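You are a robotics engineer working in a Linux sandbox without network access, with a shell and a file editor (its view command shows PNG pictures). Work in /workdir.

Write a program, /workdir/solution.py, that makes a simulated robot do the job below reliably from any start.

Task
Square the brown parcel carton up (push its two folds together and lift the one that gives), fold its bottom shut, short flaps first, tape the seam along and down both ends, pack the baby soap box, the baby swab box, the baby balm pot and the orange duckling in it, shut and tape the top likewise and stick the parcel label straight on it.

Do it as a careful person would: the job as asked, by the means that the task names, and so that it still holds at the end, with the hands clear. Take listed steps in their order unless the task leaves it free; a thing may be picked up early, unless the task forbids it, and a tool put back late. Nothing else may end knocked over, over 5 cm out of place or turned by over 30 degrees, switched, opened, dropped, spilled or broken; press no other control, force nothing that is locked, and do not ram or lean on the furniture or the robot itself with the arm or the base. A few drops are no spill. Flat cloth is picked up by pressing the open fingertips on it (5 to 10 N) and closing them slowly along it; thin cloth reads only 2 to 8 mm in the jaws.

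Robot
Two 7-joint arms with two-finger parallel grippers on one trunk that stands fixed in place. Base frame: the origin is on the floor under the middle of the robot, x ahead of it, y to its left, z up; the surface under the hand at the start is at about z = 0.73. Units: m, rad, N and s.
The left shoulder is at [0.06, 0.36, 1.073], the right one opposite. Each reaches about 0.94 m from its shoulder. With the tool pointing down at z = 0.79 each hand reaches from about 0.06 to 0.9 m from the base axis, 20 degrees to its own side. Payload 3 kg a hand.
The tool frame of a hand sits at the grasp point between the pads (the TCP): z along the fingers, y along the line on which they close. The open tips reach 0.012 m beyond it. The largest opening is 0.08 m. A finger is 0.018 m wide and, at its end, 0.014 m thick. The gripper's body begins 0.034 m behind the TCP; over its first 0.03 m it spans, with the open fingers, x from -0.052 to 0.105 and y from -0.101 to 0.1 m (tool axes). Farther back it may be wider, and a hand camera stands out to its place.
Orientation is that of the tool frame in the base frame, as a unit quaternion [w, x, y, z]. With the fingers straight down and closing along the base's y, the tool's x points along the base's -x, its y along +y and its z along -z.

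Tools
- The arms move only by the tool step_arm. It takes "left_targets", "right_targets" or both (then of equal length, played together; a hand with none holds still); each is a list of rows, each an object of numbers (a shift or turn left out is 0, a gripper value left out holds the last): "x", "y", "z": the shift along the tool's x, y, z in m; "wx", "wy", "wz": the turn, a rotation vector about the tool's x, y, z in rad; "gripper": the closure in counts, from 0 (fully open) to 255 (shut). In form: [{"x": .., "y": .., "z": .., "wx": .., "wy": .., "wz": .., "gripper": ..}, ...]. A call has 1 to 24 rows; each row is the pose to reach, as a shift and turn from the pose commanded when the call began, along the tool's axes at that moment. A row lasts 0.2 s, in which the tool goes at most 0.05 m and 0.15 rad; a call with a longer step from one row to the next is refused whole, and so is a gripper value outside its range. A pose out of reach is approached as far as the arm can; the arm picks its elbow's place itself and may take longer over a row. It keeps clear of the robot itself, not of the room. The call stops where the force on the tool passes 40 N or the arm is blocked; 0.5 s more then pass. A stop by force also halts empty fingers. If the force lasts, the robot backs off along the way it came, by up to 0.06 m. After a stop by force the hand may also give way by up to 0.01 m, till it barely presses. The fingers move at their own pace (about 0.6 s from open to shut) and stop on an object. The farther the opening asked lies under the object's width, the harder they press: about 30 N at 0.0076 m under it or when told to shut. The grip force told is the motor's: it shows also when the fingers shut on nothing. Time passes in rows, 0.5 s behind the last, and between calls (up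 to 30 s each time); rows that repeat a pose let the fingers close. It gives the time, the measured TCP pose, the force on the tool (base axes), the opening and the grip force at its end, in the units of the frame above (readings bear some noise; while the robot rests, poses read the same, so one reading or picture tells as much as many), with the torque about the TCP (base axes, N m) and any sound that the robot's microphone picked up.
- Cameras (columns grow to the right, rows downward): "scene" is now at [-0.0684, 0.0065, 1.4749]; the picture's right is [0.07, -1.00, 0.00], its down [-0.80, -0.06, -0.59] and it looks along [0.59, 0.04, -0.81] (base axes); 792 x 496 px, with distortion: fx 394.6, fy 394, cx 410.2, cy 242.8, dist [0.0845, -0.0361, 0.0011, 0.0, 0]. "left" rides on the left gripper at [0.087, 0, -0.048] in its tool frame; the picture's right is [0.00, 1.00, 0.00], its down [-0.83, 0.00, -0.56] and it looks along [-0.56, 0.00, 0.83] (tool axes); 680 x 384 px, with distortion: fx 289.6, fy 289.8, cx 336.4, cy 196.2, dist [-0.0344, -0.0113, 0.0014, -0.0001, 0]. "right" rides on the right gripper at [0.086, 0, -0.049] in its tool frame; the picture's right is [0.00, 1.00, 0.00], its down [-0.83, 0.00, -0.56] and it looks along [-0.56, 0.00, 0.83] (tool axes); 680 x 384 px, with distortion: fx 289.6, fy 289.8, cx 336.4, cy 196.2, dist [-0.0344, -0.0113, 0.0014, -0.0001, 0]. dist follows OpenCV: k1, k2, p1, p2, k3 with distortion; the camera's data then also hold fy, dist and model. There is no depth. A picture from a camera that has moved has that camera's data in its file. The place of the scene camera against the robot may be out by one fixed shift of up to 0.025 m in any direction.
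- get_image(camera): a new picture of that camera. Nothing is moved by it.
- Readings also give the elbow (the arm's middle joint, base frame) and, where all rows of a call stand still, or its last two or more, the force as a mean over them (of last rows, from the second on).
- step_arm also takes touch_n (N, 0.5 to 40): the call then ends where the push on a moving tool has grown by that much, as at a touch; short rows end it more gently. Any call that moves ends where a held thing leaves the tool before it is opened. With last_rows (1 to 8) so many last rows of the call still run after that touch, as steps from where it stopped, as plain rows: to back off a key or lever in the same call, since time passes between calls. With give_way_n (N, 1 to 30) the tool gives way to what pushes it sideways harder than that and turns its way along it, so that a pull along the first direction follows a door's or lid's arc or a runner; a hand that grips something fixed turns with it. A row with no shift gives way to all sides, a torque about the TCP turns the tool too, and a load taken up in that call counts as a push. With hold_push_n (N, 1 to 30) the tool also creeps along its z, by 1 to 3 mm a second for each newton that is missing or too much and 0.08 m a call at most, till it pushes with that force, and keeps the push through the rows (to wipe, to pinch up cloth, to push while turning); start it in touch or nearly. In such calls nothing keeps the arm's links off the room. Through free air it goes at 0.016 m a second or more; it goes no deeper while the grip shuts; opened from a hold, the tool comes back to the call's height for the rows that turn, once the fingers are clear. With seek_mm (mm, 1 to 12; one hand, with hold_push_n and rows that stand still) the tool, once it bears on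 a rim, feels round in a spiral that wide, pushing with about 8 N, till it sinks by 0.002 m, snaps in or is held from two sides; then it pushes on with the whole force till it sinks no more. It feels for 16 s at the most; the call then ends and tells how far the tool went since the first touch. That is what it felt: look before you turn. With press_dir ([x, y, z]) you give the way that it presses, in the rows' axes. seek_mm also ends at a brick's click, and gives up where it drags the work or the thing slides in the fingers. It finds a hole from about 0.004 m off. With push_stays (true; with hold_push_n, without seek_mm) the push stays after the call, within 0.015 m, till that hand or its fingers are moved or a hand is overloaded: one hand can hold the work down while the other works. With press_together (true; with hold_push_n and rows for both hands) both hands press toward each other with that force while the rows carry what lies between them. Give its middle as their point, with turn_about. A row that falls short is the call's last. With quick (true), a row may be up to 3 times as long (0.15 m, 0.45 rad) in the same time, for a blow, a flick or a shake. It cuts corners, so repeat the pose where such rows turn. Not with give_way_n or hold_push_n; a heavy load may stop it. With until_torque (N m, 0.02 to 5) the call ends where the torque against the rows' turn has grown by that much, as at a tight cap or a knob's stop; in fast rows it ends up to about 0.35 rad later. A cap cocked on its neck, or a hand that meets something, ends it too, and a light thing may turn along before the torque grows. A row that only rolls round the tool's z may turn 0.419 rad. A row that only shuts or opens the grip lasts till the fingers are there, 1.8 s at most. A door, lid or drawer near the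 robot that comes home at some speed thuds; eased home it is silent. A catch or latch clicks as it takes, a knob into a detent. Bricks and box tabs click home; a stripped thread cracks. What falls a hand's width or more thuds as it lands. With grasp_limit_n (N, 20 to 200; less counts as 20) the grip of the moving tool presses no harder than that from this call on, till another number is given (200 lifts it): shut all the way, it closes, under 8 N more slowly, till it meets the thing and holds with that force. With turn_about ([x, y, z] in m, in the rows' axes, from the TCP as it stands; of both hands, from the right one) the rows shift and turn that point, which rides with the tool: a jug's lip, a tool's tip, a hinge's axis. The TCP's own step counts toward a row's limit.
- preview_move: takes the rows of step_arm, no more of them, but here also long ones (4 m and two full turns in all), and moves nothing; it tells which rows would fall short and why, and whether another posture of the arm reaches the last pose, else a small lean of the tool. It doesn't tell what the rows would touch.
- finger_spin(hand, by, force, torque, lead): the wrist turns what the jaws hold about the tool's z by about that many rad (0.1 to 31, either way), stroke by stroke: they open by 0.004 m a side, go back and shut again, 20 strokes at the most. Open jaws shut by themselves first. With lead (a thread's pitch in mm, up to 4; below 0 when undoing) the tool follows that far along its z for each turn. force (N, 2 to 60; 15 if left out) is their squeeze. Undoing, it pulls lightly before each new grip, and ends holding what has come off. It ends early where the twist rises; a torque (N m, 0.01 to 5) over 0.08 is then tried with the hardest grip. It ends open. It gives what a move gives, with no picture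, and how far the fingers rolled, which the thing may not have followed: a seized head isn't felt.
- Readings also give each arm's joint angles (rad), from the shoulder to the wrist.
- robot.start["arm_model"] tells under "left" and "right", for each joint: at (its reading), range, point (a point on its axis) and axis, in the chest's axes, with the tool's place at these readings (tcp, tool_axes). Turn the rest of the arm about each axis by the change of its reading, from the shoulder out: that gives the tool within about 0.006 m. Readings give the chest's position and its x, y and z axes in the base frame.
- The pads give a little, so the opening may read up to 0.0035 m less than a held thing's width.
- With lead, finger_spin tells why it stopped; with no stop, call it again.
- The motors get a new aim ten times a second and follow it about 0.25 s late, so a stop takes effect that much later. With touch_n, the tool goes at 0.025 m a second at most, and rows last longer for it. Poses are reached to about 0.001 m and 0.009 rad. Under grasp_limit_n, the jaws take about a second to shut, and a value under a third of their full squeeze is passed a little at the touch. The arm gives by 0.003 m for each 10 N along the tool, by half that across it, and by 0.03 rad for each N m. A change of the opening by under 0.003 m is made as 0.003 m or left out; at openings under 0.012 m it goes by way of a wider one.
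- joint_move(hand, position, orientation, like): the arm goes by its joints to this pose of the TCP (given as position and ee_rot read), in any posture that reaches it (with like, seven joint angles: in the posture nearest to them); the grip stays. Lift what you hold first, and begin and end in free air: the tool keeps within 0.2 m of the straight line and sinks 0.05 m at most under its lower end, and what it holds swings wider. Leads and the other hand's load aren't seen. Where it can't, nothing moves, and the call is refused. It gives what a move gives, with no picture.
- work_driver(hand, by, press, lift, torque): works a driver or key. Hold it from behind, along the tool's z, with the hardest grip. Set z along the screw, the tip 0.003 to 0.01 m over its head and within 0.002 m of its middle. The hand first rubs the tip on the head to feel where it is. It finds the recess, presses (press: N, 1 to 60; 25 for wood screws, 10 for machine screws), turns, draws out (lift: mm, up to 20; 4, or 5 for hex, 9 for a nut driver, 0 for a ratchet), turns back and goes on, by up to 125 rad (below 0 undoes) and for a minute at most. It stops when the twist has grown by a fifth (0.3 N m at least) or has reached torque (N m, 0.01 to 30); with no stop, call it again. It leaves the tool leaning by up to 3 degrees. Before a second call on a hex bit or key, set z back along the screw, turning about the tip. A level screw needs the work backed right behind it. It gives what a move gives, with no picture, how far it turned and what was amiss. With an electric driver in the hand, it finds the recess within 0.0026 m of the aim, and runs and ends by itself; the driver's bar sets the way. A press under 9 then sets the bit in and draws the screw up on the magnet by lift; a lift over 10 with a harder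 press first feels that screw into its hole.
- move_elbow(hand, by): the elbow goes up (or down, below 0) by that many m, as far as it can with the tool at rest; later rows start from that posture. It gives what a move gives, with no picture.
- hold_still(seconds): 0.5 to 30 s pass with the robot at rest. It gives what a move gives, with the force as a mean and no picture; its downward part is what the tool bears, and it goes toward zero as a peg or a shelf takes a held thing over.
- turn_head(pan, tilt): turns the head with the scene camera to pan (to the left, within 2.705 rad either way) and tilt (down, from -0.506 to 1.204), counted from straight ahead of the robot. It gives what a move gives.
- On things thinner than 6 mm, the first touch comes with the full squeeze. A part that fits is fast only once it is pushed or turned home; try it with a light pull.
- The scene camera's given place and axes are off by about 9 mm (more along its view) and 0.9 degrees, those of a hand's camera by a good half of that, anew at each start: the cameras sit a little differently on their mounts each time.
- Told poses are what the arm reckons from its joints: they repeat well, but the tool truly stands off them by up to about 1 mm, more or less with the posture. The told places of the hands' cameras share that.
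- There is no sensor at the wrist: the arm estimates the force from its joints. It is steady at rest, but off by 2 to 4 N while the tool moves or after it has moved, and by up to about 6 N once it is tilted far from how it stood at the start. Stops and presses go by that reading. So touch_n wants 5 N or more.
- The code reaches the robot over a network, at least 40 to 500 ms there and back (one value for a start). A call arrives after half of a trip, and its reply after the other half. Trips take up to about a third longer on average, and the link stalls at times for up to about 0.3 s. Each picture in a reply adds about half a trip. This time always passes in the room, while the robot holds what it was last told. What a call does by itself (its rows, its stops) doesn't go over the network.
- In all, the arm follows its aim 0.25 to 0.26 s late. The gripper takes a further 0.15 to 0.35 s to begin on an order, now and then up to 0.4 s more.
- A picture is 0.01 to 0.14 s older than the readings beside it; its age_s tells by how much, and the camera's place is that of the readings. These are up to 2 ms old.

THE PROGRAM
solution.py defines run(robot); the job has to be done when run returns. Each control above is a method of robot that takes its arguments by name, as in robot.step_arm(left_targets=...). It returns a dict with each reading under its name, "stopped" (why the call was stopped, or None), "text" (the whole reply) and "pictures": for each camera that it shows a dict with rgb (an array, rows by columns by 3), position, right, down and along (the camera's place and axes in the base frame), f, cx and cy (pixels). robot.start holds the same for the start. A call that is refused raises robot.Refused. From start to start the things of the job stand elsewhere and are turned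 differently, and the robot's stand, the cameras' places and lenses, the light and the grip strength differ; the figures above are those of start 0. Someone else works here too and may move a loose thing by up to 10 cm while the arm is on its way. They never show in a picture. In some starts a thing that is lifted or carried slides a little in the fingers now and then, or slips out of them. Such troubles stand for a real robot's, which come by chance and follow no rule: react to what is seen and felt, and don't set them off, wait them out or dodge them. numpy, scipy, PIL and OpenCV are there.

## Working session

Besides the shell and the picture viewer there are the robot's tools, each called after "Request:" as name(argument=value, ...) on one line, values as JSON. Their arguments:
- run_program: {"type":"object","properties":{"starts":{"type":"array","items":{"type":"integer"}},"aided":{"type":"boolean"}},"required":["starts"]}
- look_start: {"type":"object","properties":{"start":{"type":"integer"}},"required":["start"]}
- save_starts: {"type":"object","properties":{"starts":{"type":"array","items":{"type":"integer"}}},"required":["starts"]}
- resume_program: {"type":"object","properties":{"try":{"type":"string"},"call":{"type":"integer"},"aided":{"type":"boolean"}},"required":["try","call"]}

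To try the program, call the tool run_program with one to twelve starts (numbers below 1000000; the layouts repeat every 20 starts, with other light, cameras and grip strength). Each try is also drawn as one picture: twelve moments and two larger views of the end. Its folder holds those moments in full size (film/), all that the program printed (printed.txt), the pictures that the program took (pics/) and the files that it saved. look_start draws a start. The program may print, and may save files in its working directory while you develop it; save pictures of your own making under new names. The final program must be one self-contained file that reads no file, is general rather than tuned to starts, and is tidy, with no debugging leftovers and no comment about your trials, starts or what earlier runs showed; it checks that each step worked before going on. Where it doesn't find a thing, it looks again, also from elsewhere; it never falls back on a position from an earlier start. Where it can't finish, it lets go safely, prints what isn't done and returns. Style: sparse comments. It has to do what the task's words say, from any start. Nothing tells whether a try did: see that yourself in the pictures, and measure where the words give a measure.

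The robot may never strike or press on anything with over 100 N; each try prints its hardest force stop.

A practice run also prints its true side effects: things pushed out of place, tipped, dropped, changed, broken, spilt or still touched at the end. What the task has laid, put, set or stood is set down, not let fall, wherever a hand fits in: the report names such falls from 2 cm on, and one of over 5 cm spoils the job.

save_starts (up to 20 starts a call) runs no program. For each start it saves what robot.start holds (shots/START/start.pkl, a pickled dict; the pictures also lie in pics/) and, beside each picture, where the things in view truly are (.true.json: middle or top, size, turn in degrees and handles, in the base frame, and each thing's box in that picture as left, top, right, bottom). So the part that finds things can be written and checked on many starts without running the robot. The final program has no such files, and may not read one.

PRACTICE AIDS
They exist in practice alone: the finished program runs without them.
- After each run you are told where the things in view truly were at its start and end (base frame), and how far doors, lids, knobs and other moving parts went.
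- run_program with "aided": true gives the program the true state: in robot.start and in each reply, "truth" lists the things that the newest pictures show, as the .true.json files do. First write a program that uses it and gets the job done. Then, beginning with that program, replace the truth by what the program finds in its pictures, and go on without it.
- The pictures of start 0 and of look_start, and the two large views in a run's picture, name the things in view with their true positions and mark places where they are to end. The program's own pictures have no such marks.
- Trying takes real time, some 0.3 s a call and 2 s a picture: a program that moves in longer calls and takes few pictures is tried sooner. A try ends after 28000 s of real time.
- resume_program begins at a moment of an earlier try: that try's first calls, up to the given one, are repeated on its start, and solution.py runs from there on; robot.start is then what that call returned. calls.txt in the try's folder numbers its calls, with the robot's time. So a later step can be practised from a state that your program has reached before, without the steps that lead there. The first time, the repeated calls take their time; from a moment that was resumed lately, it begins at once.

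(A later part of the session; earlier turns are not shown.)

```bash
cd /workdir && cat src/b_see.py
```

```text
# Shapes. A model maps its parameters (x, y, yaw, ...) to convex parts, each a list of points.

def block(xs, ys, zs):
    return np.array(list(itertools.product(xs, ys, zs)), float)


def drum(x, y, radius, zs):
    return np.array([(x + radius * cos(a), y + radius * sin(a), z) for a in range(0, 360, 18) for z in zs])


def egg(centre, radii):
    return centre + radii * np.array([(cos(a) * cos(b), sin(a) * cos(b), sin(b))
                                      for a in range(0, 360, 24) for b in range(-75, 76, 30)])


def sheet(corner, side, other):
    return corner + block((0, 1), (0, 1), (-0.00175, 0.00175)) @ np.array([side, other, unit(np.cross(side, other))])


def placed(pose, parts):
    R = rot(Z, pose[2])
    return [vec(pose[0], pose[1], TABLE) + part @ R.T for part in parts]


def rigid(*parts):
    return lambda pose: placed(pose, parts)


def clearance(points, columns):
    """How far the points stay off upright blocks, each given by place, yaw, half length, half width, top and rounding."""
    gaps = [1.0]
    for place, yaw, length, width, top, rounding in columns:
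        gap = outside(abs((points - place) @ rot(Z, yaw))[:, :2] - (length - rounding, width - rounding)) - rounding
        gaps.append(outside(np.c_[gap, points[:, 2] - top]).min())
    return min(gaps)


def outside(beyond):
    return np.linalg.norm(np.maximum(beyond, 0), axis=1) + np.minimum(beyond.max(1), 0)


def lying_carton(pose):
    """Placed by its near fold; pose[3] is the angle in that fold."""
    long, short, fold = 0.21 * X, 0.15 * vec(cos(pose[3]), 0, sin(pose[3])), 0.00175 * Z
    return placed(pose, [sheet(corner - half * Y, side, 2 * half * Y) for corner, side, half in (
        (fold, long, 0.1305), (fold + long, short, 0.1265), (3 * fold, short, 0.1265), (3 * fold + short, long, 0.1305))])


def lying_label(height):
    return rigid(block((-0.057, 0.057), (-0.038, 0.038), (height, height + 0.0001)))


def standing_carton(height):
    """pose[3] is the corner's angle, pose[4:] the inward bend of the upper flaps: two short ones, two long ones."""
    def model(pose):
        axes = np.array([X, vec(cos(pose[3]), sin(pose[3]), 0), Z])
        parts = [block((-0.1085, 0.1085), (-0.0783, 0.0783), (0, height - 0.002)) @ axes]
        for (k, s), bend in zip(itertools.product((0, 1), (-1, 1)), pose[4:]):
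            out, along = s * axes[k], axes[1 - k] * (0.074, 0.105)[k]
            hinge = out * (0.1065, 0.0765)[k] + (height - (0.004, 0)[k]) * Z
            parts.append(sheet(hinge - along, 2 * along, 0.0755 * (Z * cos(bend) - out * sin(bend))))
        return placed(pose, parts)
    return model


# Colours. Each maps log(R/G), log(G/B) and the brightness to evidence from -1 to 1.

def least(*terms):
    return np.clip(np.minimum.reduce(terms), -1, 1)


def wood(a, b, v):
    return least((a + b - 0.25) / 0.1, (v - 30) / 20)


def card(a, b, v):
    warm = np.clip(least((a + b - 0.28) / 0.1, (a - 0.25 * (a + b)) / 0.04, (v - 20) / 15), 0, 1)
    return warm * least((0.445 - a / np.maximum(a + b, 0.1)) / 0.04) - 0.6 * (1 - warm)


def tape_brown(a, b, v):
    return least((a + b - 0.72) / 0.12, (a - 0.25) / 0.05)


def blue(a, b, v):
    return least((-a - b - 0.3) / 0.3, (-b - 0.12) / 0.15, (v - 40) / 20)


def yellow(a, b, v):
    return least((b - a - 0.5) / 0.4, (a + 0.1) / 0.1)


def teal(a, b, v):
    return least((-a - 0.25) / 0.4, (b + 0.28) / 0.1)


def pale(a, b, v):
    return least((0.17 - b) / 0.15, (a + 0.2) / 0.1, (v - 60) / 25)


def orange(a, b, v):
    return least((a - 0.45) / 0.15, (b - 0.2) / 0.1)


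def white(a, b, v):
    return least((v * np.exp(-np.maximum(a + b, 0)) - 120) / 70)


class View:
    """A picture without distortion, and where it was taken from."""

    def __init__(self, camera, picture):
        self.camera = camera
        self.K = np.array([[picture['f'], 0, picture['cx']], [0, picture['fy'], picture['cy']], [0, 0, 1]])
        self.rgb = cv2.undistort(np.ascontiguousarray(picture['rgb']), self.K, vec(*picture['dist']))
        self.eye = vec(*picture['position'])
        self.R = np.column_stack([picture['right'], picture['down'], picture['along']])
        smooth = cv2.GaussianBlur(self.rgb.astype(np.float32), (0, 0), 0.7)
        self.tints = -np.diff(np.log(smooth + 4))
        self.value = smooth.max(2)
        self.maps = {}

    def correct(self, mount, cast):
        self.eye, self.R = self.eye + self.R @ mount[:3], self.R @ Rotation.from_rotvec(mount[3:]).as_matrix()
        self.tints -= cast
        return self

    def depth(self, points):
        return (points - self.eye) @ self.R[:, 2]

    def project(self, points):
        q = (points - self.eye) @ (self.R @ self.K.T)
        return q[..., :2] / np.maximum(q[..., 2:], 0.01)

    def rays(self, pixels):
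        rays = np.c_[pixels, np.ones(len(pixels))] @ np.linalg.inv(self.K).T
        return rays / np.linalg.norm(rays, axis=1)[:, None]

    def sees(self, pixels):
        return np.all((pixels > 2) & (pixels < vec(*self.rgb.shape[1::-1]) - 3), -1)

    def evidence(self, colour, blur=0):
        if (colour, blur) not in self.maps:
            sharp = colour(self.tints[..., 0], self.tints[..., 1], self.value).astype(np.float32)
            self.maps[colour, blur] = cv2.GaussianBlur(sharp, (0, 0), blur) if blur else sharp
        return self.maps[colour, blur]

    def sample(self, colour, pixels, blur=0):
        return ndimage.map_coordinates(self.evidence(colour, blur), [pixels[..., 1], pixels[..., 0]], order=1)

    def share(self, colour, points):
        return np.mean(self.sample(colour, self.project(points)) > 0)

    def silhouette(self, parts):
        """The parts' mask, their points' pixels, and the edges of each part's hull as pairs of indices."""
        pixels = self.project(np.vstack(parts))
        mask = np.zeros(self.rgb.shape[:2], np.uint8)
        edges, first = [], 0
        for part in parts:
            hull = first + cv2.convexHull(pixels[first:first + len(part)].astype(np.float32), returnPoints=False)[:, 0]
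            cv2.fillConvexPoly(mask, np.int32(pixels[hull] * 16), 1, shift=4)
            edges += zip(hull, np.roll(hull, -1))
            first += len(part)
        return mask, pixels, np.array(edges).T

    def cover(self, parts, colour):
        """The wrong colour within the silhouette weighs more than the right one, which other things may share."""
        return np.minimum(self.evidence(colour)[self.silhouette(parts)[0] > 0], 0.3).sum()

    def edge(self, ends):
        """How many pixels of the line between two points show a step in brightness."""
        a, b = self.project(ends)
        length = np.linalg.norm(b - a) + 1e-9
        pixels = np.linspace(a, b, 44)[2:-2, None] + np.arange(-3, 4)[:, None] * (b - a)[::-1] * (1, -1) / length
        light = np.log(8 + ndimage.map_coordinates(self.value, [pixels[..., 1], pixels[..., 0]], order=1, mode='nearest'))
        return length * np.minimum(abs(light[:, 2:] - light[:, :-2]).max(1) / 0.15, 1).mean()

    def outline(self, parts, count):
        """About count places on the silhouette, as weights on the parts' points, and the outward normals there."""
        mask, pixels, (i, j) = self.silhouette(parts)
        lengths = np.linalg.norm(pixels[j] - pixels[i], axis=1)
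        ends = np.cumsum(lengths)
        way = np.linspace(0, ends[-1], 8 * count + 2)[1:-1]
        k = np.searchsorted(ends, way)
        t, rows = (ends[k] - way) / lengths[k], np.arange(len(k))
        weights = np.zeros((len(k), len(pixels)))
        weights[rows, i[k]], weights[rows, j[k]] = t, 1 - t
        normals = (pixels[j] - pixels[i])[k, ::-1] * (1, -1) / lengths[k, None]
        free = np.all([ndimage.map_coordinates(mask, (weights @ pixels + d * normals).T[::-1], order=0) == 0 for d in (2, 5)], 0)
        keep = np.nonzero(free)[0]
        keep = keep[::max(1, len(keep) // count)]
        depths = self.depth(np.vstack(parts))
        weights = weights[keep] / np.maximum(depths, 0.01)
        return weights / weights.sum(1)[:, None], normals[keep]


def fit(model, guess, spread, views, colour, reach):
    """Move the model until its outline lies on the colour's borders. Gives the pose and the share that agrees."""
    guess, spread = vec(*guess), vec(*spread)
    x = np.zeros(len(guess) + 1)    # in units of spread; the last is how far the blur swells the outline
    for reach in np.geomspace(reach, 0.003, 7):
        pose = guess + x[:-1] * spread
        parts = model(pose)
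        points = np.vstack(parts)
        nudged = np.array([np.vstack(model(pose + d)) for d in 1e-3 * np.diag(spread)])
        slopes, gaps, weights, agree = [], [], [], []
        for view in views:
            mix, normals = view.outline(parts, 120)
            seen = view.sees(view.project(mix @ points)) & (view.depth(mix @ points) > 0.04)
            if not seen.any():
                continue
            mix, normals = mix[seen], normals[seen]
            at = view.project(mix @ points)
            scale = view.K[0, 0] / np.median(view.depth(mix @ points))
            span = int(max(3, reach * scale))
            w = max(3, span // 2)
            profile = view.sample(colour, at[:, None] + (np.arange(-span - w, span + w) + 0.5)[:, None] * normals[:, None])
            total = np.pad(np.cumsum(profile, 1), ((0, 0), (1, 0)))
            step = (2 * total[:, w:-w] - total[:, :-2 * w] - total[:, 2 * w:]) / (2 * w)
            offsets = np.arange(-span, span + 1)
            best = np.argmax(step * (1 - 0.3 * (offsets / span) ** 2), 1)
            peak = step[np.arange(len(best)), best]
            near = np.maximum(step - 0.6 * peak[:, None], 0) * (abs(offsets - offsets[best, None]) <= w) + 1e-9
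            gap = near @ offsets / near.sum(1) - 0.2 * x[-1]
            slopes.append(np.c_[np.sum((view.project(mix @ nudged) - at) * normals, -1).T * 1e3, np.full(len(at), 0.2)] / span)
            gaps.append(gap / span)
            weights.append(np.clip(2 * peak - 0.3, 0, 1) * (0.2 if view.camera == 'scene' else 1))
            agree.append((peak > 0.25) & (abs(gap) < 1.5 + 0.001 * scale))
        if not gaps:
            return guess, 0.0
        slopes, gaps, weights = np.vstack(slopes), np.concatenate(gaps), np.concatenate(weights)
        dx = np.zeros(len(x))
        for width in (1, 0.5, 0.3, 0.3):
            w = 4 * weights / (1 + ((gaps - slopes @ dx) / width) ** 2) ** 2
            dx = np.linalg.solve(slopes.T * w @ slopes + np.eye(len(x)), slopes.T @ (w * gaps) - x)
        x += dx
    return guess + x[:-1] * spread, np.concatenate(agree).mean()


def search(model, guess, spread, views, colour, step, radius, yaws):
    """Try the model all over a square round the guess and refine the best few places."""
    grid = np.arange(-radius, radius + step / 2, step)
    shifts = block(grid, grid, (0,))
    poses, scores = [], []
    for yaw in (guess[2], *yaws):
        pose = vec(*guess[:2], yaw, *guess[3:])
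        parts, score = model(pose), 0
        for view in views:
            mix, normals = view.outline(parts, 30)
            points = mix @ np.vstack(parts)
            across = normals @ view.R[:, :2].T * step
            blur = round(0.5 * step * view.K[0, 0] / max(view.eye[2] - points[:, 2].mean(), 0.1) + 0.5)
            for side in (-1, 1):
                score -= side * view.sample(colour, view.project(shifts[:, None] + points + side * across), blur).sum(1)
        poses.append(pose + np.pad(shifts[:, :2], ((0, 0), (0, len(pose) - 2))))
        scores.append(score + np.zeros(len(shifts)))
    poses, scores, fits = np.vstack(poses), np.concatenate(scores), []
    for _ in range(3):
        pose = poses[np.argmax(scores)]
        fits.append(fit(model, pose, spread, views, colour, 2 * step))
        scores[(np.linalg.norm(poses[:, :2] - pose[:2], axis=1) < 2.5 * step) & (abs(poses[:, 2] - pose[2]) < 15)] = -np.inf
    return max(fits, key=lambda found: found[1])


def mount_errors(views):
    """How each camera sits off its told pose: the shifts and turns that make the rays to shared features meet."""
    sift, features = cv2.SIFT_create(contrastThreshold=0.012), []
    for view in views:
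        points, marks = sift.detectAndCompute(cv2.cvtColor(view.rgb, cv2.COLOR_RGB2GRAY), None)
        features.append((view.rays(np.array([p.pt for p in points]) - 0.25), np.sqrt(marks / marks.sum(1)[:, None]),
                         np.array([p.size for p in points])))
    pairs = []
    for (i, one), (j, two) in itertools.combinations(enumerate(views), 2):
        if np.linalg.norm(one.eye - two.eye) < 0.03:
            continue
        (rays1, marks1, sizes1), (rays2, marks2, sizes2) = features[i], features[j]
        planes = np.cross(two.eye - one.eye, rays1 @ one.R.T)
        astray = abs(planes @ two.R @ rays2.T) > 0.05 * np.linalg.norm(planes, axis=1)[:, None]
        unlike = np.sqrt(np.maximum(2 - 2 * marks1 @ marks2.T, 0)) + 2 * astray
        best, (first, second) = unlike.argmin(1), np.partition(unlike, 1)[:, :2].T
        for k in np.nonzero((first < 0.75 * second) & (first < 0.45) & (unlike.argmin(0)[best] == np.arange(len(best))))[0]:
            pairs.append((i, j, rays1[k], rays2[best[k]], max(sizes1[k], sizes2[best[k]])))
    scales = np.repeat([[0.004, 0.007], [0.004, 0.007], [0.015, 0.015]], 3, 1)
    cameras = [CAMERAS.index(view.camera) for view in views]
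    eyes, Rs = np.array([view.eye for view in views]), np.array([view.R for view in views])

    def meet(x, i, j, rays1, rays2):
        errors = (x.reshape(3, 6) * scales)[cameras]
        eye, R = eyes + np.einsum('nij,nj->ni', Rs, errors[:, :3]), Rs @ Rotation.from_rotvec(errors[:, 3:]).as_matrix()
        a, b, base = np.einsum('nij,nj->ni', R[i], rays1), np.einsum('nij,nj->ni', R[j], rays2), eye[j] - eye[i]
        normal = np.cross(a, b)
        sine = np.linalg.norm(normal, axis=1) + 1e-9
        far1, far2 = (np.sum(np.cross(base, ray) * normal, 1) / sine ** 2 for ray in (b, a))
        return np.sum(base * normal, 1) / sine, far1, far2, eye[i] + a * far1[:, None], sine

    *matches, sizes = map(np.array, zip(*pairs))
    x = np.zeros(18)
    _, far1, far2, points, sine = meet(x, *matches)
    keep = (far1 > 0.15) & (far2 > 0.15) & (abs(points[:, 2] - TABLE - 0.135) < 0.165) & (points[:, 0] < 1.05) & (sine > 0.1)
    noise = np.hypot(far1, far2) * (0.25 + 0.06 * sizes) / 290 * np.take((1, 1, 2), cameras)[matches[0]]
    matches, noise = [m[keep] for m in matches], noise[keep]
    for width in np.geomspace(8, 1.2, 15):
        doubt = noise * np.hypot(1, meet(x, *matches)[0] / noise / width)
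        x = least_squares(lambda x: np.r_[meet(x, *matches)[0] / doubt, x], x).x
    return dict(zip(CAMERAS, x.reshape(3, 6) * scales))


def colour_cast(views):
    """The camera's tint, from how the wood of the table looks in it."""
    points = block(np.arange(0.25, 0.8, 0.01), np.arange(-0.8, 0.5, 0.01), (TABLE,))
    tints = []
    for view in views:
        pixels = view.project(points)
        u, v = np.int32(pixels[view.sees(pixels)]).T
        tints.append(cv2.blur(view.tints, (5, 5))[v, u])
    a, b = np.vstack(tints).T
    warm = (abs(a + b - 0.55) < 0.25) & (abs(a - b) < 0.2)
    table = warm & (a - b > np.percentile((a - b)[warm], 65) - 0.04)
    return vec(np.median(a[table]) - 0.245, np.median(b[table]) - 0.26)


def border(views, start, way, along):
    """How far from start, going that way, the table top begins."""
    steps = np.arange(0, 0.45, 0.002)
    points = start + steps[:, None, None] * way + np.linspace(-1, 1, 21)[:, None] * along
    total = np.zeros(len(steps))
    for view in views:
        pixels = view.project(points)
        total += (view.sample(wood, pixels) * (pixels[..., 1] < 280)).sum(1)
    return steps[np.argmin(np.cumsum(total))]


class Thing:
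    """What a thing looks like, how to look at it (yaw, offset, height), and its pose as last seen."""

    def __init__(self, name, hand, model, colour, pose, spread, step, yaws, vantages):
        self.name, self.hand, self.model, self.colour = name, hand, model, colour
        self.pose, self.spread, self.step, self.yaws, self.vantages = vec(*pose), vec(*spread), step, yaws, vantages
        self.views, self.seen_at = [], None

    @property
    def place(self):
        return vec(self.pose[0], self.pose[1], 0)

    @property
    def yaw(self):
        return self.pose[2]

    def middle(self):
        points = np.vstack(self.model(self.pose))
        return (points.min(0) + points.max(0)) / 2

    def match(self, views, radius):
        return search(self.model, self.pose, self.spread, views, self.colour, self.step, radius, self.yaws)

    def shows(self, colour, points):
        """The share of the points that have the colour, in the one of its last views that shows them best."""
        return max(view.share(colour, points) for view in self.views)


class Gift(Thing):
    """It stands on the board, or beside it on the table."""

    def __init__(self, name, parts, colour, yaws, **packing):
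        super().__init__(name, 'left', lambda pose: [part + self.foot(pose) * Z for part in placed(pose, parts)], colour,
                         (0.5, 0.15, 0), (0.02, 0.02, 30), 0.008, yaws, [(-45, 0.02, 0.3)])
        self.parts, self.packing = parts, packing
        self.length, self.width, self.height = abs(np.vstack(parts)).max(0)
        self.board, self.lifted, self.rounding, self.roll, self.spare, self.blocked = None, False, 0, 90, {}, []
        self.__dict__.update(packing)

    def toppled(self):
        """The same gift, fallen over sideways or back onto its feet."""
        parts = [part @ rot(X, self.roll).T for part in self.parts]
        low, high = np.vstack(parts).min(0), np.vstack(parts).max(0)
        holds = {0: high[1] - low[1]} if 0 in self.holds else self.holds
        return Gift(self.name, [part - (0, (low[1] + high[1]) / 2, low[2]) for part in parts], self.colour, range(0, 360, 30),
                    **dict(self.packing, holds=holds, spare={}, rounding=0, roll=-self.roll, board=self.board, lifted=True,
                           pose=self.pose.copy()))

    def foot(self, pose):
        return BOARD if self.board is None or clearance(vec(*pose[:2], TABLE)[None], [self.board]) < 0 else 0.0

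    def column(self):
        return self.place, self.yaw, self.length, self.width, TABLE + self.foot(self.pose) + self.height, self.rounding


class Flat(Thing):
    """The carton as it lies on its side."""

    def __init__(self):
        super().__init__('carton', 'right', lying_carton, card, (0.36, -0.17, 0, 2), (0.03, 0.03, 10, 2), 0.02,
                         range(-60, 61, 10), [(90, 0.17, 0.36), (-30, 0.1, 0.38)])

    def match(self, views, radius):
        pose, _ = super().match(views, radius)
        return max((fit(self.model, (*pose[:3], angle), self.spread, views, card, 0.03) for angle in (2, 10, 18, 26, 34, 42)),
                   key=lambda found: found[1])


class Box(Thing):
    """The squared carton, standing with its upper hinges at the given height."""

    def __init__(self, height):
        self.height = height
        super().__init__('carton', 'right', standing_carton(height), card, (0, 0, 0, 90, 0, 0, 0, 0),
                         (0.03, 0.03, 10, 3, 8, 8, 8, 8), 0.015, range(0, 180, 15),
                         [(yaw, 0.21, 0.27 + height / 2) for yaw in (135, -45)])

    @property
    def rim(self):
        return self.place + (TABLE + self.height) * Z

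    @property
    def shorts(self):
        return self.pose[4:6]

    @property
    def longs(self):
        return self.pose[6:]

    def toward(self, way):
        """Its long and its short axis, each pointing that way."""
        return [axis if axis @ way >= 0 else -axis for axis in rot(Z, self.yaw).T[:2]]

    def bend(self, side):
        """The inward bend of the flap on that side."""
        return self.pose[4 + np.argmax(np.outer((side @ rot(Z, self.yaw))[:2], (-1, 1)))]

    def patch(self, xs, ys, zs):
        """Points along its axes, from the middle of its rim."""
        return self.rim + block(xs, ys, zs) @ rot(Z, self.yaw).T

    def seam(self, above=0.0):
        return self.patch(np.linspace(-0.1, 0.1, 21), (-0.008, 0.008), (0.002 + above,))

    def match(self, views, radius):
        pose, share = super().match(views, radius)
        if abs(wrap(pose[2] - self.yaw)) > 90:
            pose = vec(*pose[:2], pose[2] + 180, *pose[[3, 5, 4, 7, 6]])

        def support(k, bend):
            parts = self.model(np.r_[pose[:k], bend, pose[k + 1:]])
            return sum(v.cover(parts, card) + 3.5 * v.edge(parts[k - 3][[2, 7]]) for v in views) - 6 * abs(bend - pose[k])

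        for k in range(4, 8):
            pose[k] = max((pose[k], *range(-70, 91, 4)), key=lambda bend: support(k, bend))
        return fit(self.model, pose, self.spread, views, card, 0.012)


class Eyes:
    """Finds things by fitting their shapes to the pictures of the hands' cameras."""

    def __init__(self, arms):
        self.arms = arms
        self.errors = {}
        self.doubted = vec(0, 0, 0)

    def snap(self, camera):
        view = View(camera, self.arms.robot.get_image(camera=camera)['pictures'][camera])
        return view.correct(*self.errors[camera]) if self.errors else view

    def look(self, hand, point, yaw, offset, height):
        """Take a picture of the point from that far back along yaw and that high."""
        R = down(yaw, 28 - np.degrees(np.arctan2(offset, height)))
        tcp = point - offset * rot(Z, yaw) @ X + height * Z - R @ vec(0.087, 0, -0.048)
        self.arms.rest('left' if hand == 'right' else 'right')
        self.arms.travel({hand: within_reach(hand, (tcp, R), 0.3)}, grip=OPEN if self.arms.opening(hand) < 0.07 else None)
        return self.snap(hand)

    def survey(self):
        """Look over the table from all sides, and learn the cameras' errors from it."""
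        self.errors = {}
        self.arms.robot.turn_head(pan=-0.08, tilt=0.92)
        self.arms.rest()
        views = [self.snap('scene')]
        for hand, stops in SURVEY.items():
            for x, y, yaw, tilt in stops:
                self.arms.travel({hand: (vec(x, y, CLEAR), down(yaw, tilt))})
                views.append(self.snap(hand))
            self.arms.rest(hand)
        mounts = mount_errors(views)
        self.errors = {c: (mounts[c], colour_cast([v for v in views if v.camera == c])) for c in CAMERAS}
        return [view.correct(*self.errors[view.camera]) for view in views][1:]

    def find(self, *forms):
        """Look for a thing where it was, then farther around. Gives the one of its forms that fits best."""
        first = forms[0]
        if first.seen_at == self.arms.now['time_s']:
            return first
        for wide in (False, False, True, False, False):
            aim = first.middle()
            vantages = [(yaw * SIDE[first.hand], 0.05, 1.2 - aim[2]) for yaw in (0, -90)] if wide else first.vantages
            views = [self.look(first.hand, aim, *vantage) for vantage in vantages]
            pose, share, thing = max(((*form.match(views, 0.32 if wide else 0.12), form) for form in forms), key=lambda m: m[1])
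            if share > FOUND:
                thing.pose, thing.views, first = pose, views, thing
                if not wide and np.linalg.norm((thing.middle() - aim)[:2]) < 0.05:
                    thing.seen_at = self.arms.now['time_s']
                    return thing
        raise Setback('the %s is not to be found' % first.name)

    def confirm(self, thing, *cameras):
        """A last look from where the hands are now: the thing must still be in its place."""
        views = [self.snap(camera) for camera in cameras]
        _, here = fit(thing.model, thing.pose, 0.1 * thing.spread, views, thing.colour, 0.008)
        pose, there = Thing.match(thing, views, 0.12)
        moved = there > here + 0.1 and np.linalg.norm(pose[:2] - thing.pose[:2]) > 0.012
        if moved and np.linalg.norm(thing.place - self.doubted) > 0.005:
            self.doubted = thing.place
            raise Setback('the %s has been moved' % thing.name)
```

```bash
cd /workdir && sed -n 1,380p src/c_job.py
```

```text
def together(*steps):
    return {h: [step[h] for step in steps] for h in steps[0]}


def gun_grasp(roller, R):
    """The gun's x runs from the handle to the roller. The hand all but rests on the handle, so that the gun cannot sag."""
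    return roller + R @ vec(-0.181, 0.033, 0), R @ down(0, -18)


def clamp(point, axis, half, pitch, roll=0.0):
    """Open fingertips on two opposite walls."""
    poses = {}
    for h, s in SIDE.items():
        n = s * rot(Z, axis) @ X
        up = rot(s * n, roll) @ Z
        R = frame(-n * cos(pitch) - up * sin(pitch), n * sin(pitch) - up * cos(pitch))
        poses[h] = point + n * (half + TIP * cos(pitch) + 0.009 * abs(sin(pitch))), R
    return poses


def hand_shape(pose, opening):
    fingers = [block((-0.009, 0, 0.009), (-opening / 2 - thick, opening / 2 + thick), (z,))
               for thick, z in ((0.014, TIP), (0.02, -0.01), (0.026, -0.034))]
    body = block((-0.019, 0.019), np.linspace(-0.1, 0.1, 15), (-0.035, -0.05, -0.07, -0.1, -0.15))
    bracket = block((-0.054, 0.07, 0.1), np.linspace(-0.02, 0.02, 5), (-0.05, -0.06, -0.07, -0.085))
    return pose[0] + np.vstack([*fingers, body, bracket, drum(0, 0, 0.044, (-0.12, -0.18, -0.25))]) @ pose[1].T


def open_carton(place, yaw):
    return [(place, yaw, 0.16, 0.075, TABLE + 0.165, 0), (place, yaw, 0.105, 0.126, TABLE + 0.17, 0)]


def make_gifts():
    """Packed in two stacks. holds: the hand's turns against a gift, and its width there; level: the TCP's height on it."""
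    duckling = (egg(vec(-0.0005, 0, 0.012), vec(0.026, 0.0196, 0.0145)), egg(vec(0.0125, 0, 0.034), 0.012),
                egg(vec(0.027, 0, 0.033), 0.004), egg(vec(-0.027, 0, 0.023), 0.005))
    return [Gift('baby soap box', [block((-0.04, 0.04), (-0.026, 0.026), (0, 0.032))], yellow, range(0, 180, 30),
                 holds={0: 0.052, -10: 0.055, 10: 0.055}, level=0.03, inset=0.004, tilt=28, side=-1, across=0.028),
            Gift('baby swab box', [block((-0.037, 0.037), (-0.024, 0.024), (0, 0.042))], teal, range(0, 180, 30),
                 holds={90: 0.074}, spare={0: 0.048}, level=0.04, inset=0.008, tilt=30, side=1, across=0.044),
            Gift('baby balm pot', [drum(0, 0, 0.0255, (0, 0.04))], pale, (), rounding=0.025,
                 holds=dict.fromkeys(range(0, 180, 15), 0.051), level=0.034, inset=0, tilt=24, side=-1, across=0.026),
            Gift('orange duckling', duckling, orange, range(0, 360, 45), rounding=0.019, roll=119,
                 holds={0: 0.04, -15: 0.041, 15: 0.041, -30: 0.044, 30: 0.044},
                 level=0.019, inset=0.001, tilt=25, side=1, across=0.04)]


def grasps(gift, to_pack=True):
    """The ways in which the left hand can take the gift: the strain on the arm, the hand's shape, pose and width."""
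    ways = []
    holds, tilts = (gift.holds, [gift.tilt]) if to_pack else ({**gift.holds, **gift.spare}, [0, gift.tilt])
    for (turn, width), half, tilt in itertools.product(holds.items(), (0, 180), tilts):
        yaw = gift.yaw + turn + half
        pose = gift.place + gift.inset * rot(Z, yaw) @ X + (TABLE + gift.foot(gift.pose) + gift.level) * Z, down(yaw, tilt)
        (_, reach, bend), nearest = posture('left', pose), posture('left', at_height(pose, 0.92))[1]
        roll = abs(wrist_roll('left', pose) + 45)
        strain = np.maximum(0, ((roll - 140) / 20, (reach - 0.69) / 0.02, (0.25 - nearest) / 0.03, -bend / 0.3)).sum()
        strain += 3 * sum(np.linalg.norm(p - pose[0]) < 0.006 and np.linalg.norm(R - pose[1]) < 0.2 for p, R in gift.blocked)
        ways.append((0.01 * strain + max(0, width - min(gift.holds.values())), hand_shape(pose, min(0.08, width + 0.012)), pose, width))
    return ways


def best_grasp(ways, columns, shift=0.0):
    """The room round the hand, there and after the shift, less the strain; the pose; the width."""
    return max(((min(clearance(np.vstack([shape, shape + shift]), columns), 0.015) - strain, pose, width)
                for strain, shape, pose, width in ways), key=lambda way: way[0])


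class Job:
    """Each stage looks, and either finds its part done (True) or makes the next move toward that."""

    def __init__(self, robot):
        self.arms = Arms(robot)
        self.eyes = Eyes(self.arms)
        self.move, self.travel, self.find = self.arms.move, self.arms.travel, self.eyes.find
        self.flat, self.inverted, self.upright = Flat(), Box(0.1865), Box(0.1135)
        self.carton, self.gifts = self.flat, make_gifts()
        self.gun = Thing('tape gun', 'right', rigid(block((-0.293, -0.164), (0.0235, 0.0425), (0.0145, 0.0435)),
                                                    drum(-0.105, 0.06, 0.0357, (0.056, 0.0561))),
                         blue, (0.65, -0.55, 0), (0.03, 0.03, 10), 0.012, range(-180, 180, 10), [(0, 0.02, 0.3)])
        self.label = Thing('parcel label', 'left', lying_label(0.075), white, (0.65, 0.2, 0), (0.02, 0.02, 30), 0.01,
                           range(-80, 81, 20), [(-20, 0.08, 0.25)])
        self.armed, self.taken_from = False, None

    def stages(self):
        closing = (('fold the %s shut', self.shut), ('tape the %s', self.seal))
        return [('look over the table', self.plan),
                ('lay the tape gun aside', lambda: self.lay_gun(self.gun_park)),
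                ('square the carton up', self.square),
                *[(words % 'bottom', stage) for words, stage in closing],
                ('turn the carton over', self.turn_over),
                ('open the top', self.open_up),
                *[('pack the ' + gift.name, lambda k=k: self.pack(k)) for k, gift in enumerate(self.gifts)],
                *[(words % 'top', stage) for words, stage in closing],
                ('stick the label on', self.stick),
                ('put the tape gun back', lambda: self.lay_gun(self.gun_home))]

    def let_go(self):
        """Set down whatever is held and lift the hands away."""
        self.arms.wait()
        if self.armed and self.arms.opening('right') > 0.015:
            with suppress(Setback):
                self.arms.rise(['right'], 0.98, speed=0.08)
                self.put_gun(self.gun_park)
        if self.taken_from and self.arms.opening('left') > 0.02:
            with suppress(Setback):
                self.set_down(self.taken_from)
        self.armed, self.taken_from = False, None
        for hand in SIDE:
            if self.arms.now[hand + '_grip_force'] > 5 and self.arms.opening(hand) > 0.002:
                with suppress(Setback):
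                    self.move({hand: at_height(self.arms.aim[hand], TABLE + TIP)}, speed=0.025, touch_n=6)
                self.arms.grip(hand, counts(self.arms.opening(hand) + 0.014))
        with suppress(Setback):
            self.arms.rise(SIDE, CLEAR, speed=0.1)
            self.arms.rest()

    def plan(self):
        """Find the things, and choose where to work: in reach of both arms, clear of the table's edge and the gifts."""
        views = self.eyes.survey()
        for thing in (self.flat, self.gun, self.label, *self.gifts):
            nearby = thing in self.gifts[1:]
            if nearby:
                thing.pose[:2] = self.gifts[0].pose[:2]
            pose, share = thing.match([v for v in views if v.camera == thing.hand], 0.2 if nearby else 0.3)
            if share > FOUND:
                thing.pose = pose
            else:
                self.find(thing)
        self.edge = 0.1 + border(views, vec(0.1, -0.15, TABLE), X, 0.35 * Y)
        end = -1.1 + border(views, vec(0.55, -1.1, TABLE), Y, 0.12 * X)
        middle, size, yaw = cv2.minAreaRect(np.float32([gift.pose[:2] for gift in self.gifts]))
        self.board = vec(*middle, 0), yaw, size[0] / 2 + 0.052, size[1] / 2 + 0.052, TABLE + BOARD, 0
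        for gift in self.gifts:
            gift.board = self.board

        def first_clear(places):
            return next((p for p in places if clearance(p[None], [self.board]) > 0.15), places[-1])

        self.spot = first_clear([vec(max(0.46, self.edge + 0.105), y, 0) for y in np.arange(-0.16, -0.32, -0.005)])
        self.tape_spot = first_clear([vec(0.06, -0.36, 0) + 0.455 * rot(Z, a) @ X for a in range(25, 5, -1)])
        self.flip_spot = vec(max(0.48, self.edge + 0.11), self.spot[1], 0)
        while clearance(self.flip_spot + block((-0.1, 0, 0.1), (0.1,), (0,)), [self.board]) < 0.1 and self.flip_spot[1] > -0.32:
            self.flip_spot[1] -= 0.01
        self.inverted.pose[:3] = *self.spot[:2], 90
        self.gun_home = self.gun.pose.copy()
        self.gun_park = vec(max(0.65, self.edge + 0.32), max(min(self.spot[1] - 0.5, self.gun_home[1]), end + 0.06), 0)
        return True

    def obstacles(self, gifts):
        """The feeder, its label and these gifts."""
        place, yaw = self.label.place, self.label.yaw
        return [(place + 0.026 * rot(Z, yaw) @ X, yaw, 0.06, 0.06, TABLE + 0.075, 0),
                (place, yaw, 0.057, 0.038, TABLE + 0.075, 0), *[gift.column() for gift in gifts]]

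    # The tape gun

    def lay_gun(self, pose):
        gun = self.find(self.gun)
        if np.linalg.norm(gun.pose[:2] - pose[:2]) < 0.015 and abs(wrap(gun.yaw - pose[2])) < 6:
            self.arms.rest()
            return True
        self.take_gun()
        self.put_gun(pose)

    def take_gun(self):
        gun = self.find(self.gun)
        grasp = gun_grasp(gun.place + (TABLE + 0.029) * Z, rot(Z, gun.yaw))
        self.travel({'right': shifted(grasp, 0.06 * Z)}, grip=70)
        self.eyes.confirm(gun, 'right', 'scene')
        self.move({'right': grasp}, speed=0.06)
        if abs(self.arms.grip('right', SHUT) - 0.022) > 0.004:
            raise Setback('the gun is not in the hand')
        self.armed = True
        self.move({'right': shifted(grasp, 0.1 * Z)}, speed=0.08)

    def put_gun(self, pose):
        grasp = gun_grasp(vec(pose[0], pose[1], TABLE + 0.029), rot(Z, pose[2]))
        self.move({'right': shifted(grasp, 0.08 * Z)}, speed=0.12, spin=25)
        self.move({'right': shifted(grasp, 0.018 * Z)}, speed=0.05)
        self.move({'right': shifted(grasp, 0.002 * Z)}, speed=0.02, touch_n=12)
        self.arms.grip('right', 70)
        self.gun.pose, self.armed = pose.copy(), False
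        self.move({'right': shifted(grasp, 0.15 * Z)})

    # Squaring up

    def square(self):
        self.carton = self.find(self.carton, self.inverted if self.carton is self.flat else self.flat)
        if self.carton is self.inverted:
            if abs(self.inverted.pose[3] - 90) > 12:
                raise Setback('its corners are not square')
            return True
        fold = vec(max(0.28, self.edge - 0.01), self.spot[1], 0)
        if self.flat.pose[3] > 12:
            self.square_up(self.flat)
        elif abs(self.flat.yaw) > 4 or np.linalg.norm(self.flat.place - fold) > 0.015:
            self.fetch(self.flat, fold)
        else:
            self.break_open(self.flat)

    def fetch(self, flat, fold):
        """Slide the flat carton in front of the hands, fingertips on both rows of flaps."""

        def touch(point, yaw, lift=0.0):
            return {h: by_tips(point + rot(Z, yaw) @ vec(0, 0.105 * s, TABLE + 0.0045 + lift), down(yaw - 90 * s, -4))
                    for h, s in SIDE.items()}

        def room(ends):
            first, last = touch(ends[0], flat.yaw)['left'], touch(ends[1], 0)['left']
            gap = clearance(np.vstack([hand_shape(first, 0.06), hand_shape(last, 0.06)]), self.obstacles(self.gifts))
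            return min(gap, 0.008, 0.698 - posture('left', first)[1])

        start, end = max(((flat.place + along * rot(Z, flat.yaw) @ X, fold + along * X) for along in (0.2, 0.15, 0.1, 0.05)), key=room)
        self.travel(touch(start, flat.yaw, 0.03), height=1.0, grip=60)
        self.eyes.confirm(flat, *CAMERAS)
        self.move(touch(start, flat.yaw), speed=0.03)
        aside = vec(start[0], end[1], 0) * 0.3 + end * 0.7
        self.move(together(touch(aside, flat.yaw * 0.6), touch(end, 0)), speed=0.05, spin=15)
        flat.pose[:3] = fold
        self.move(touch(end, 0, 0.1))

    def break_open(self, flat):
        """Push the two folds together and lift the far one. The near fingertip has to bear on the lower layer."""
        u, level = rot(Z, flat.yaw) @ X, TABLE + 0.0006

        def pinch(angle, gap, lift=0.0):
            lean, overlap = np.interp(angle, (25, 50), (3, 12)), np.interp(angle, (10, 40), (0, 0.012))
            near = flat.place - (0.009 + gap) * u + (level + 0.009 * sin(lean) + lift) * Z
            far = flat.place + (0.219 + 0.15 * cos(angle) + gap) * u
            far += (TABLE + 0.002 + 0.15 * (sin(angle) - sin(2)) - overlap + lift) * Z
            return {'left': by_tips(near, down(flat.yaw, -lean)), 'right': by_tips(far, down(flat.yaw, -2))}

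        def span():
            return np.linalg.norm(self.arms.pose('left')[0] - self.arms.pose('right')[0])

        aside = dict(pinch(20, 0.025, 0.1), left=shifted(pinch(20, 0.025, 0.1)['left'], 0.2 * Y))
        self.travel(aside, grip=SHUT)
        self.move(pinch(2, 0.015, 0.03))
        self.eyes.confirm(flat, *CAMERAS)
        self.move(pinch(2, 0.015, 0.003), speed=0.03)
        if self.move({'left': pinch(2, 0.015, -0.004)['left']}, speed=0.005, touch_n=6):
            level += np.clip(self.arms.pose('left')[0][2] - pinch(2, 0.015)['left'][0][2] + 0.0008, -0.001, 0.0015)
        self.move(together(pinch(2, 0.015, 0.0005), pinch(2, 0.002, 0.0005), pinch(2, 0)), speed=0.03)
        gap = 0.0
        with self.arms.clamping():
            for push in (24, 32, 35.5):
                gap -= (push - max(np.linalg.norm(self.arms.force(h)) for h in SIDE)) / 2400
                self.move(pinch(2, gap), speed=0.015)
            shut = span()
            self.move(together(pinch(7, gap), pinch(12, gap + 0.003), pinch(20, -0.009), pinch(30, -0.005)), speed=0.02)
            if span() > shut - 0.004:
                self.move(together(pinch(15, -0.005), pinch(2, -0.005)), speed=0.04)
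                raise Setback('the folds do not give')
            self.move(together(*[pinch(a, -0.003) for a in (40, 50, 60)]), speed=0.04)
        self.move(together(pinch(50, 0), pinch(40, 0), pinch(30, 0), pinch(20, 0.005), pinch(20, 0.02),
                           pinch(20, 0.025, 0.1)), speed=0.06)
        self.move(aside)
        flat.pose[3] = 20

    def square_up(self, flat):
        """Lift the carton by a bottom flap and bend it well past square against the left hand."""
        u, n = rot(Z, flat.yaw).T[:2]
        R = rot(u, 45) @ down(flat.yaw + 180)
        edge = flat.place + (0.15 * cos(flat.pose[3]) + 0.05) * u - 0.1305 * n
        under = edge + 0.021 * n + (TABLE + 0.018) * Z - 0.04 * R[:, 1] - TIP * R[:, 2]
        self.travel({'right': (under - 0.06 * n + 0.03 * Z, R)}, grip=OPEN)
        self.eyes.confirm(flat, 'right', 'scene')
        self.move({'right': [(under - 0.05 * n, R), (under, R)]}, speed=0.08)
        self.move({'right': (under - 0.014 * n + 0.02 * Z, R)}, speed=0.025, grip=128)
        self.move({'right': (under - 0.028 * n + 0.05 * Z, R)}, speed=0.025, grip=SHUT)
        self.check_pinch('right')
        self.move({'right': (under - 0.028 * n + 0.25 * Z, R)}, speed=0.1)
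        crease = self.spot + vec(0.02, 0.105, TABLE + 0.328)

        def held(angle):
            return crease + 0.05 * rot(Z, -angle) @ X, down(180 - angle)

        post = crease + vec(-0.12, 0.0175, -0.068), down(-90, -45)
        self.travel({'left': shifted(post, 0.1 * Y)}, grip=SHUT)
        self.move({'right': held(15)}, speed=0.1, spin=20)
        self.check_pinch('right')
        self.move({'left': post}, speed=0.06)
        self.move({'right': [held(a) for a in range(20, 141, 10)]}, spin=25)
        self.arms.wait(8)
        self.move({'right': [held(a) for a in range(130, 79, -10)]}, spin=25)
        self.move({'left': shifted(post, vec(0, 0.15, 0.05))})
        self.check_pinch('right')
        stand = self.spot + vec(0.076, 0.055, TABLE + 0.243), down(90)
        self.move({'right': [at_height(stand, crease[2]), shifted(stand, 0.02 * Z)]}, speed=0.1)
        self.move({'right': shifted(stand, 0.001 * Z)}, speed=0.02)
        self.arms.grip('right', 100)
        self.move({'right': at_height(stand, CLEAR)})
        self.carton, self.inverted.pose = self.inverted, vec(*self.spot[:2], 90, 90, 0, 0, 0, 0)

    def check_pinch(self, hand):
        if not 0.002 < self.arms.opening(hand) < 0.007:
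            raise Setback('the flap is not in the fingers')

    # Flaps

    def shut(self):
        box = self.find(self.carton)
        if min(box.shorts) < (45 if min(box.longs) < 30 else 20):
            self.fold_shorts(box)
        elif min(box.longs) < 30:
            self.fold_longs(box)
        else:
            return True

    def fold_shorts(self, box):
        """Crease both short flaps inward at once, so that the pushes cancel."""

        def push(angle, up=0.0, out=0.0):
            poses = {}
            for h, s in SIDE.items():
                e = s * box.toward(Y)[0]
                R = frame(-Z * cos(22) - e * sin(22), box.toward(-X)[1])
                touch = box.rim + e * (0.1065 - 0.048 * sin(angle) + 0.002 * cos(angle) + out)
                touch += Z * (-0.004 + 0.048 * cos(angle) + 0.002 * sin(angle) + up)
                poses[h] = by_tips(touch + 0.052 * R[:, 1] * np.sign(R[:, 1] @ e), R)
            return poses

        splay = max(0, -min(box.shorts))
        out = 0.012 + 0.07 * sin(splay)
        self.travel(push(0, 0.03, out + 0.01), grip=OPEN)
        self.eyes.confirm(box, *CAMERAS)
        self.move(push(0, min(0, 0.0755 * cos(splay) - 0.062), out + 0.004), speed=0.1)
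        self.move(together(*[push(a) for a in (0, 15, 30, 45, 60, 75, 90, 100, 106)]), speed=0.04)
        self.arms.wait(2)
        self.move(together(push(90), push(60), push(40, 0.01), push(0, 0.09, 0.08)), speed=0.1)
        box.shorts[:] = 63

    def fold_longs(self, box):
        """The right hand keeps the short flaps down while the left rolls one long flap in and pushes the other."""
        u, n = box.toward(-Y)[0], box.toward(X)[1]
        near, far = box.bend(-n), box.bend(n)

        def hold(z, across=-0.006, tilt=12):
            return by_tips(box.rim + across * n + z * Z, down(bearing(n), tilt))

        def roll(angle, back=0.0):
            radial = n * sin(angle) + Z * cos(angle)
            return (box.rim - 0.0765 * n - (0.096 + back) * u + 0.058 * radial,
                    frame(u * cos(8) - radial * sin(8), radial))

        def push(angle, out=0.0, back=0.0):
            tips = box.rim + n * (0.076 - 0.06 * sin(angle) + (0.016 + out) * cos(angle)) - (0.085 + back) * u
            tips += Z * (0.06 * cos(angle) + (0.006 + out) * sin(angle))
            return by_tips(tips, frame(u * cos(20) - Z * sin(20), Z))

        self.arms.rise(['left'], CLEAR)
        self.arms.fly('left', at_height(roll(near, 0.1), CLEAR), (-0.3, 0.5, 0.9, 2.3, 1.6, 0.9, 0.4))
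        self.travel({'right': hold(0.09)}, grip=OPEN)
        self.eyes.confirm(box, *CAMERAS)
        self.move({'right': hold(-0.006)}, speed=0.05)
        self.move({'left': [roll(near, 0.1), roll(near, 0.03)]}, grip=150)
        self.move({'left': roll(near)}, speed=0.05)
        self.arms.grip('left', SHUT)
        self.check_pinch('left')
        self.move({'left': [roll(a) for a in np.linspace(near, 50, 10)[1:]]}, spin=17)
        self.move({'right': [hold(0.04, 0.008), hold(0.09, 0.015)]}, speed=0.1)
        self.move({'left': [roll(a) for a in (55, 60, 65, 70)]}, spin=17)
        self.move({'right': [hold(0.06, -0.036, 0), hold(0.018, -0.036, 0)]}, speed=0.07)
        self.arms.grip('left', 225)
        self.move({'left': roll(70, 0.04)}, speed=0.05)
        self.move({'right': hold(-0.005, -0.033, 0)}, speed=0.025)
        self.move({'left': [roll(70, 0.06), shifted(roll(70, 0.06), 0.05 * Z), shifted(push(far, 0.015, 0.06), 0.03 * Z),
                            push(far, 0.015, 0.04), push(far, 0.012)]}, grip=SHUT)
        self.move({'left': [push(a) for a in np.linspace(far, 90, 12)]}, speed=0.04)
        self.move({'right': hold(0.1, -0.05, 0), 'left': push(40, 0.015)}, speed=0.08)
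        self.move({'left': [push(40, 0.015, 0.08), shifted(push(40, 0.015, 0.12), 0.12 * Z)]})
        box.pose[4:] = 87, 87, 48, 48

    def open_up(self):
        """Bend the flaps outward, so that a hand fits in, and set the carton across the robot."""
        box = self.find(self.upright)
        spot = self.pack_spot()
```

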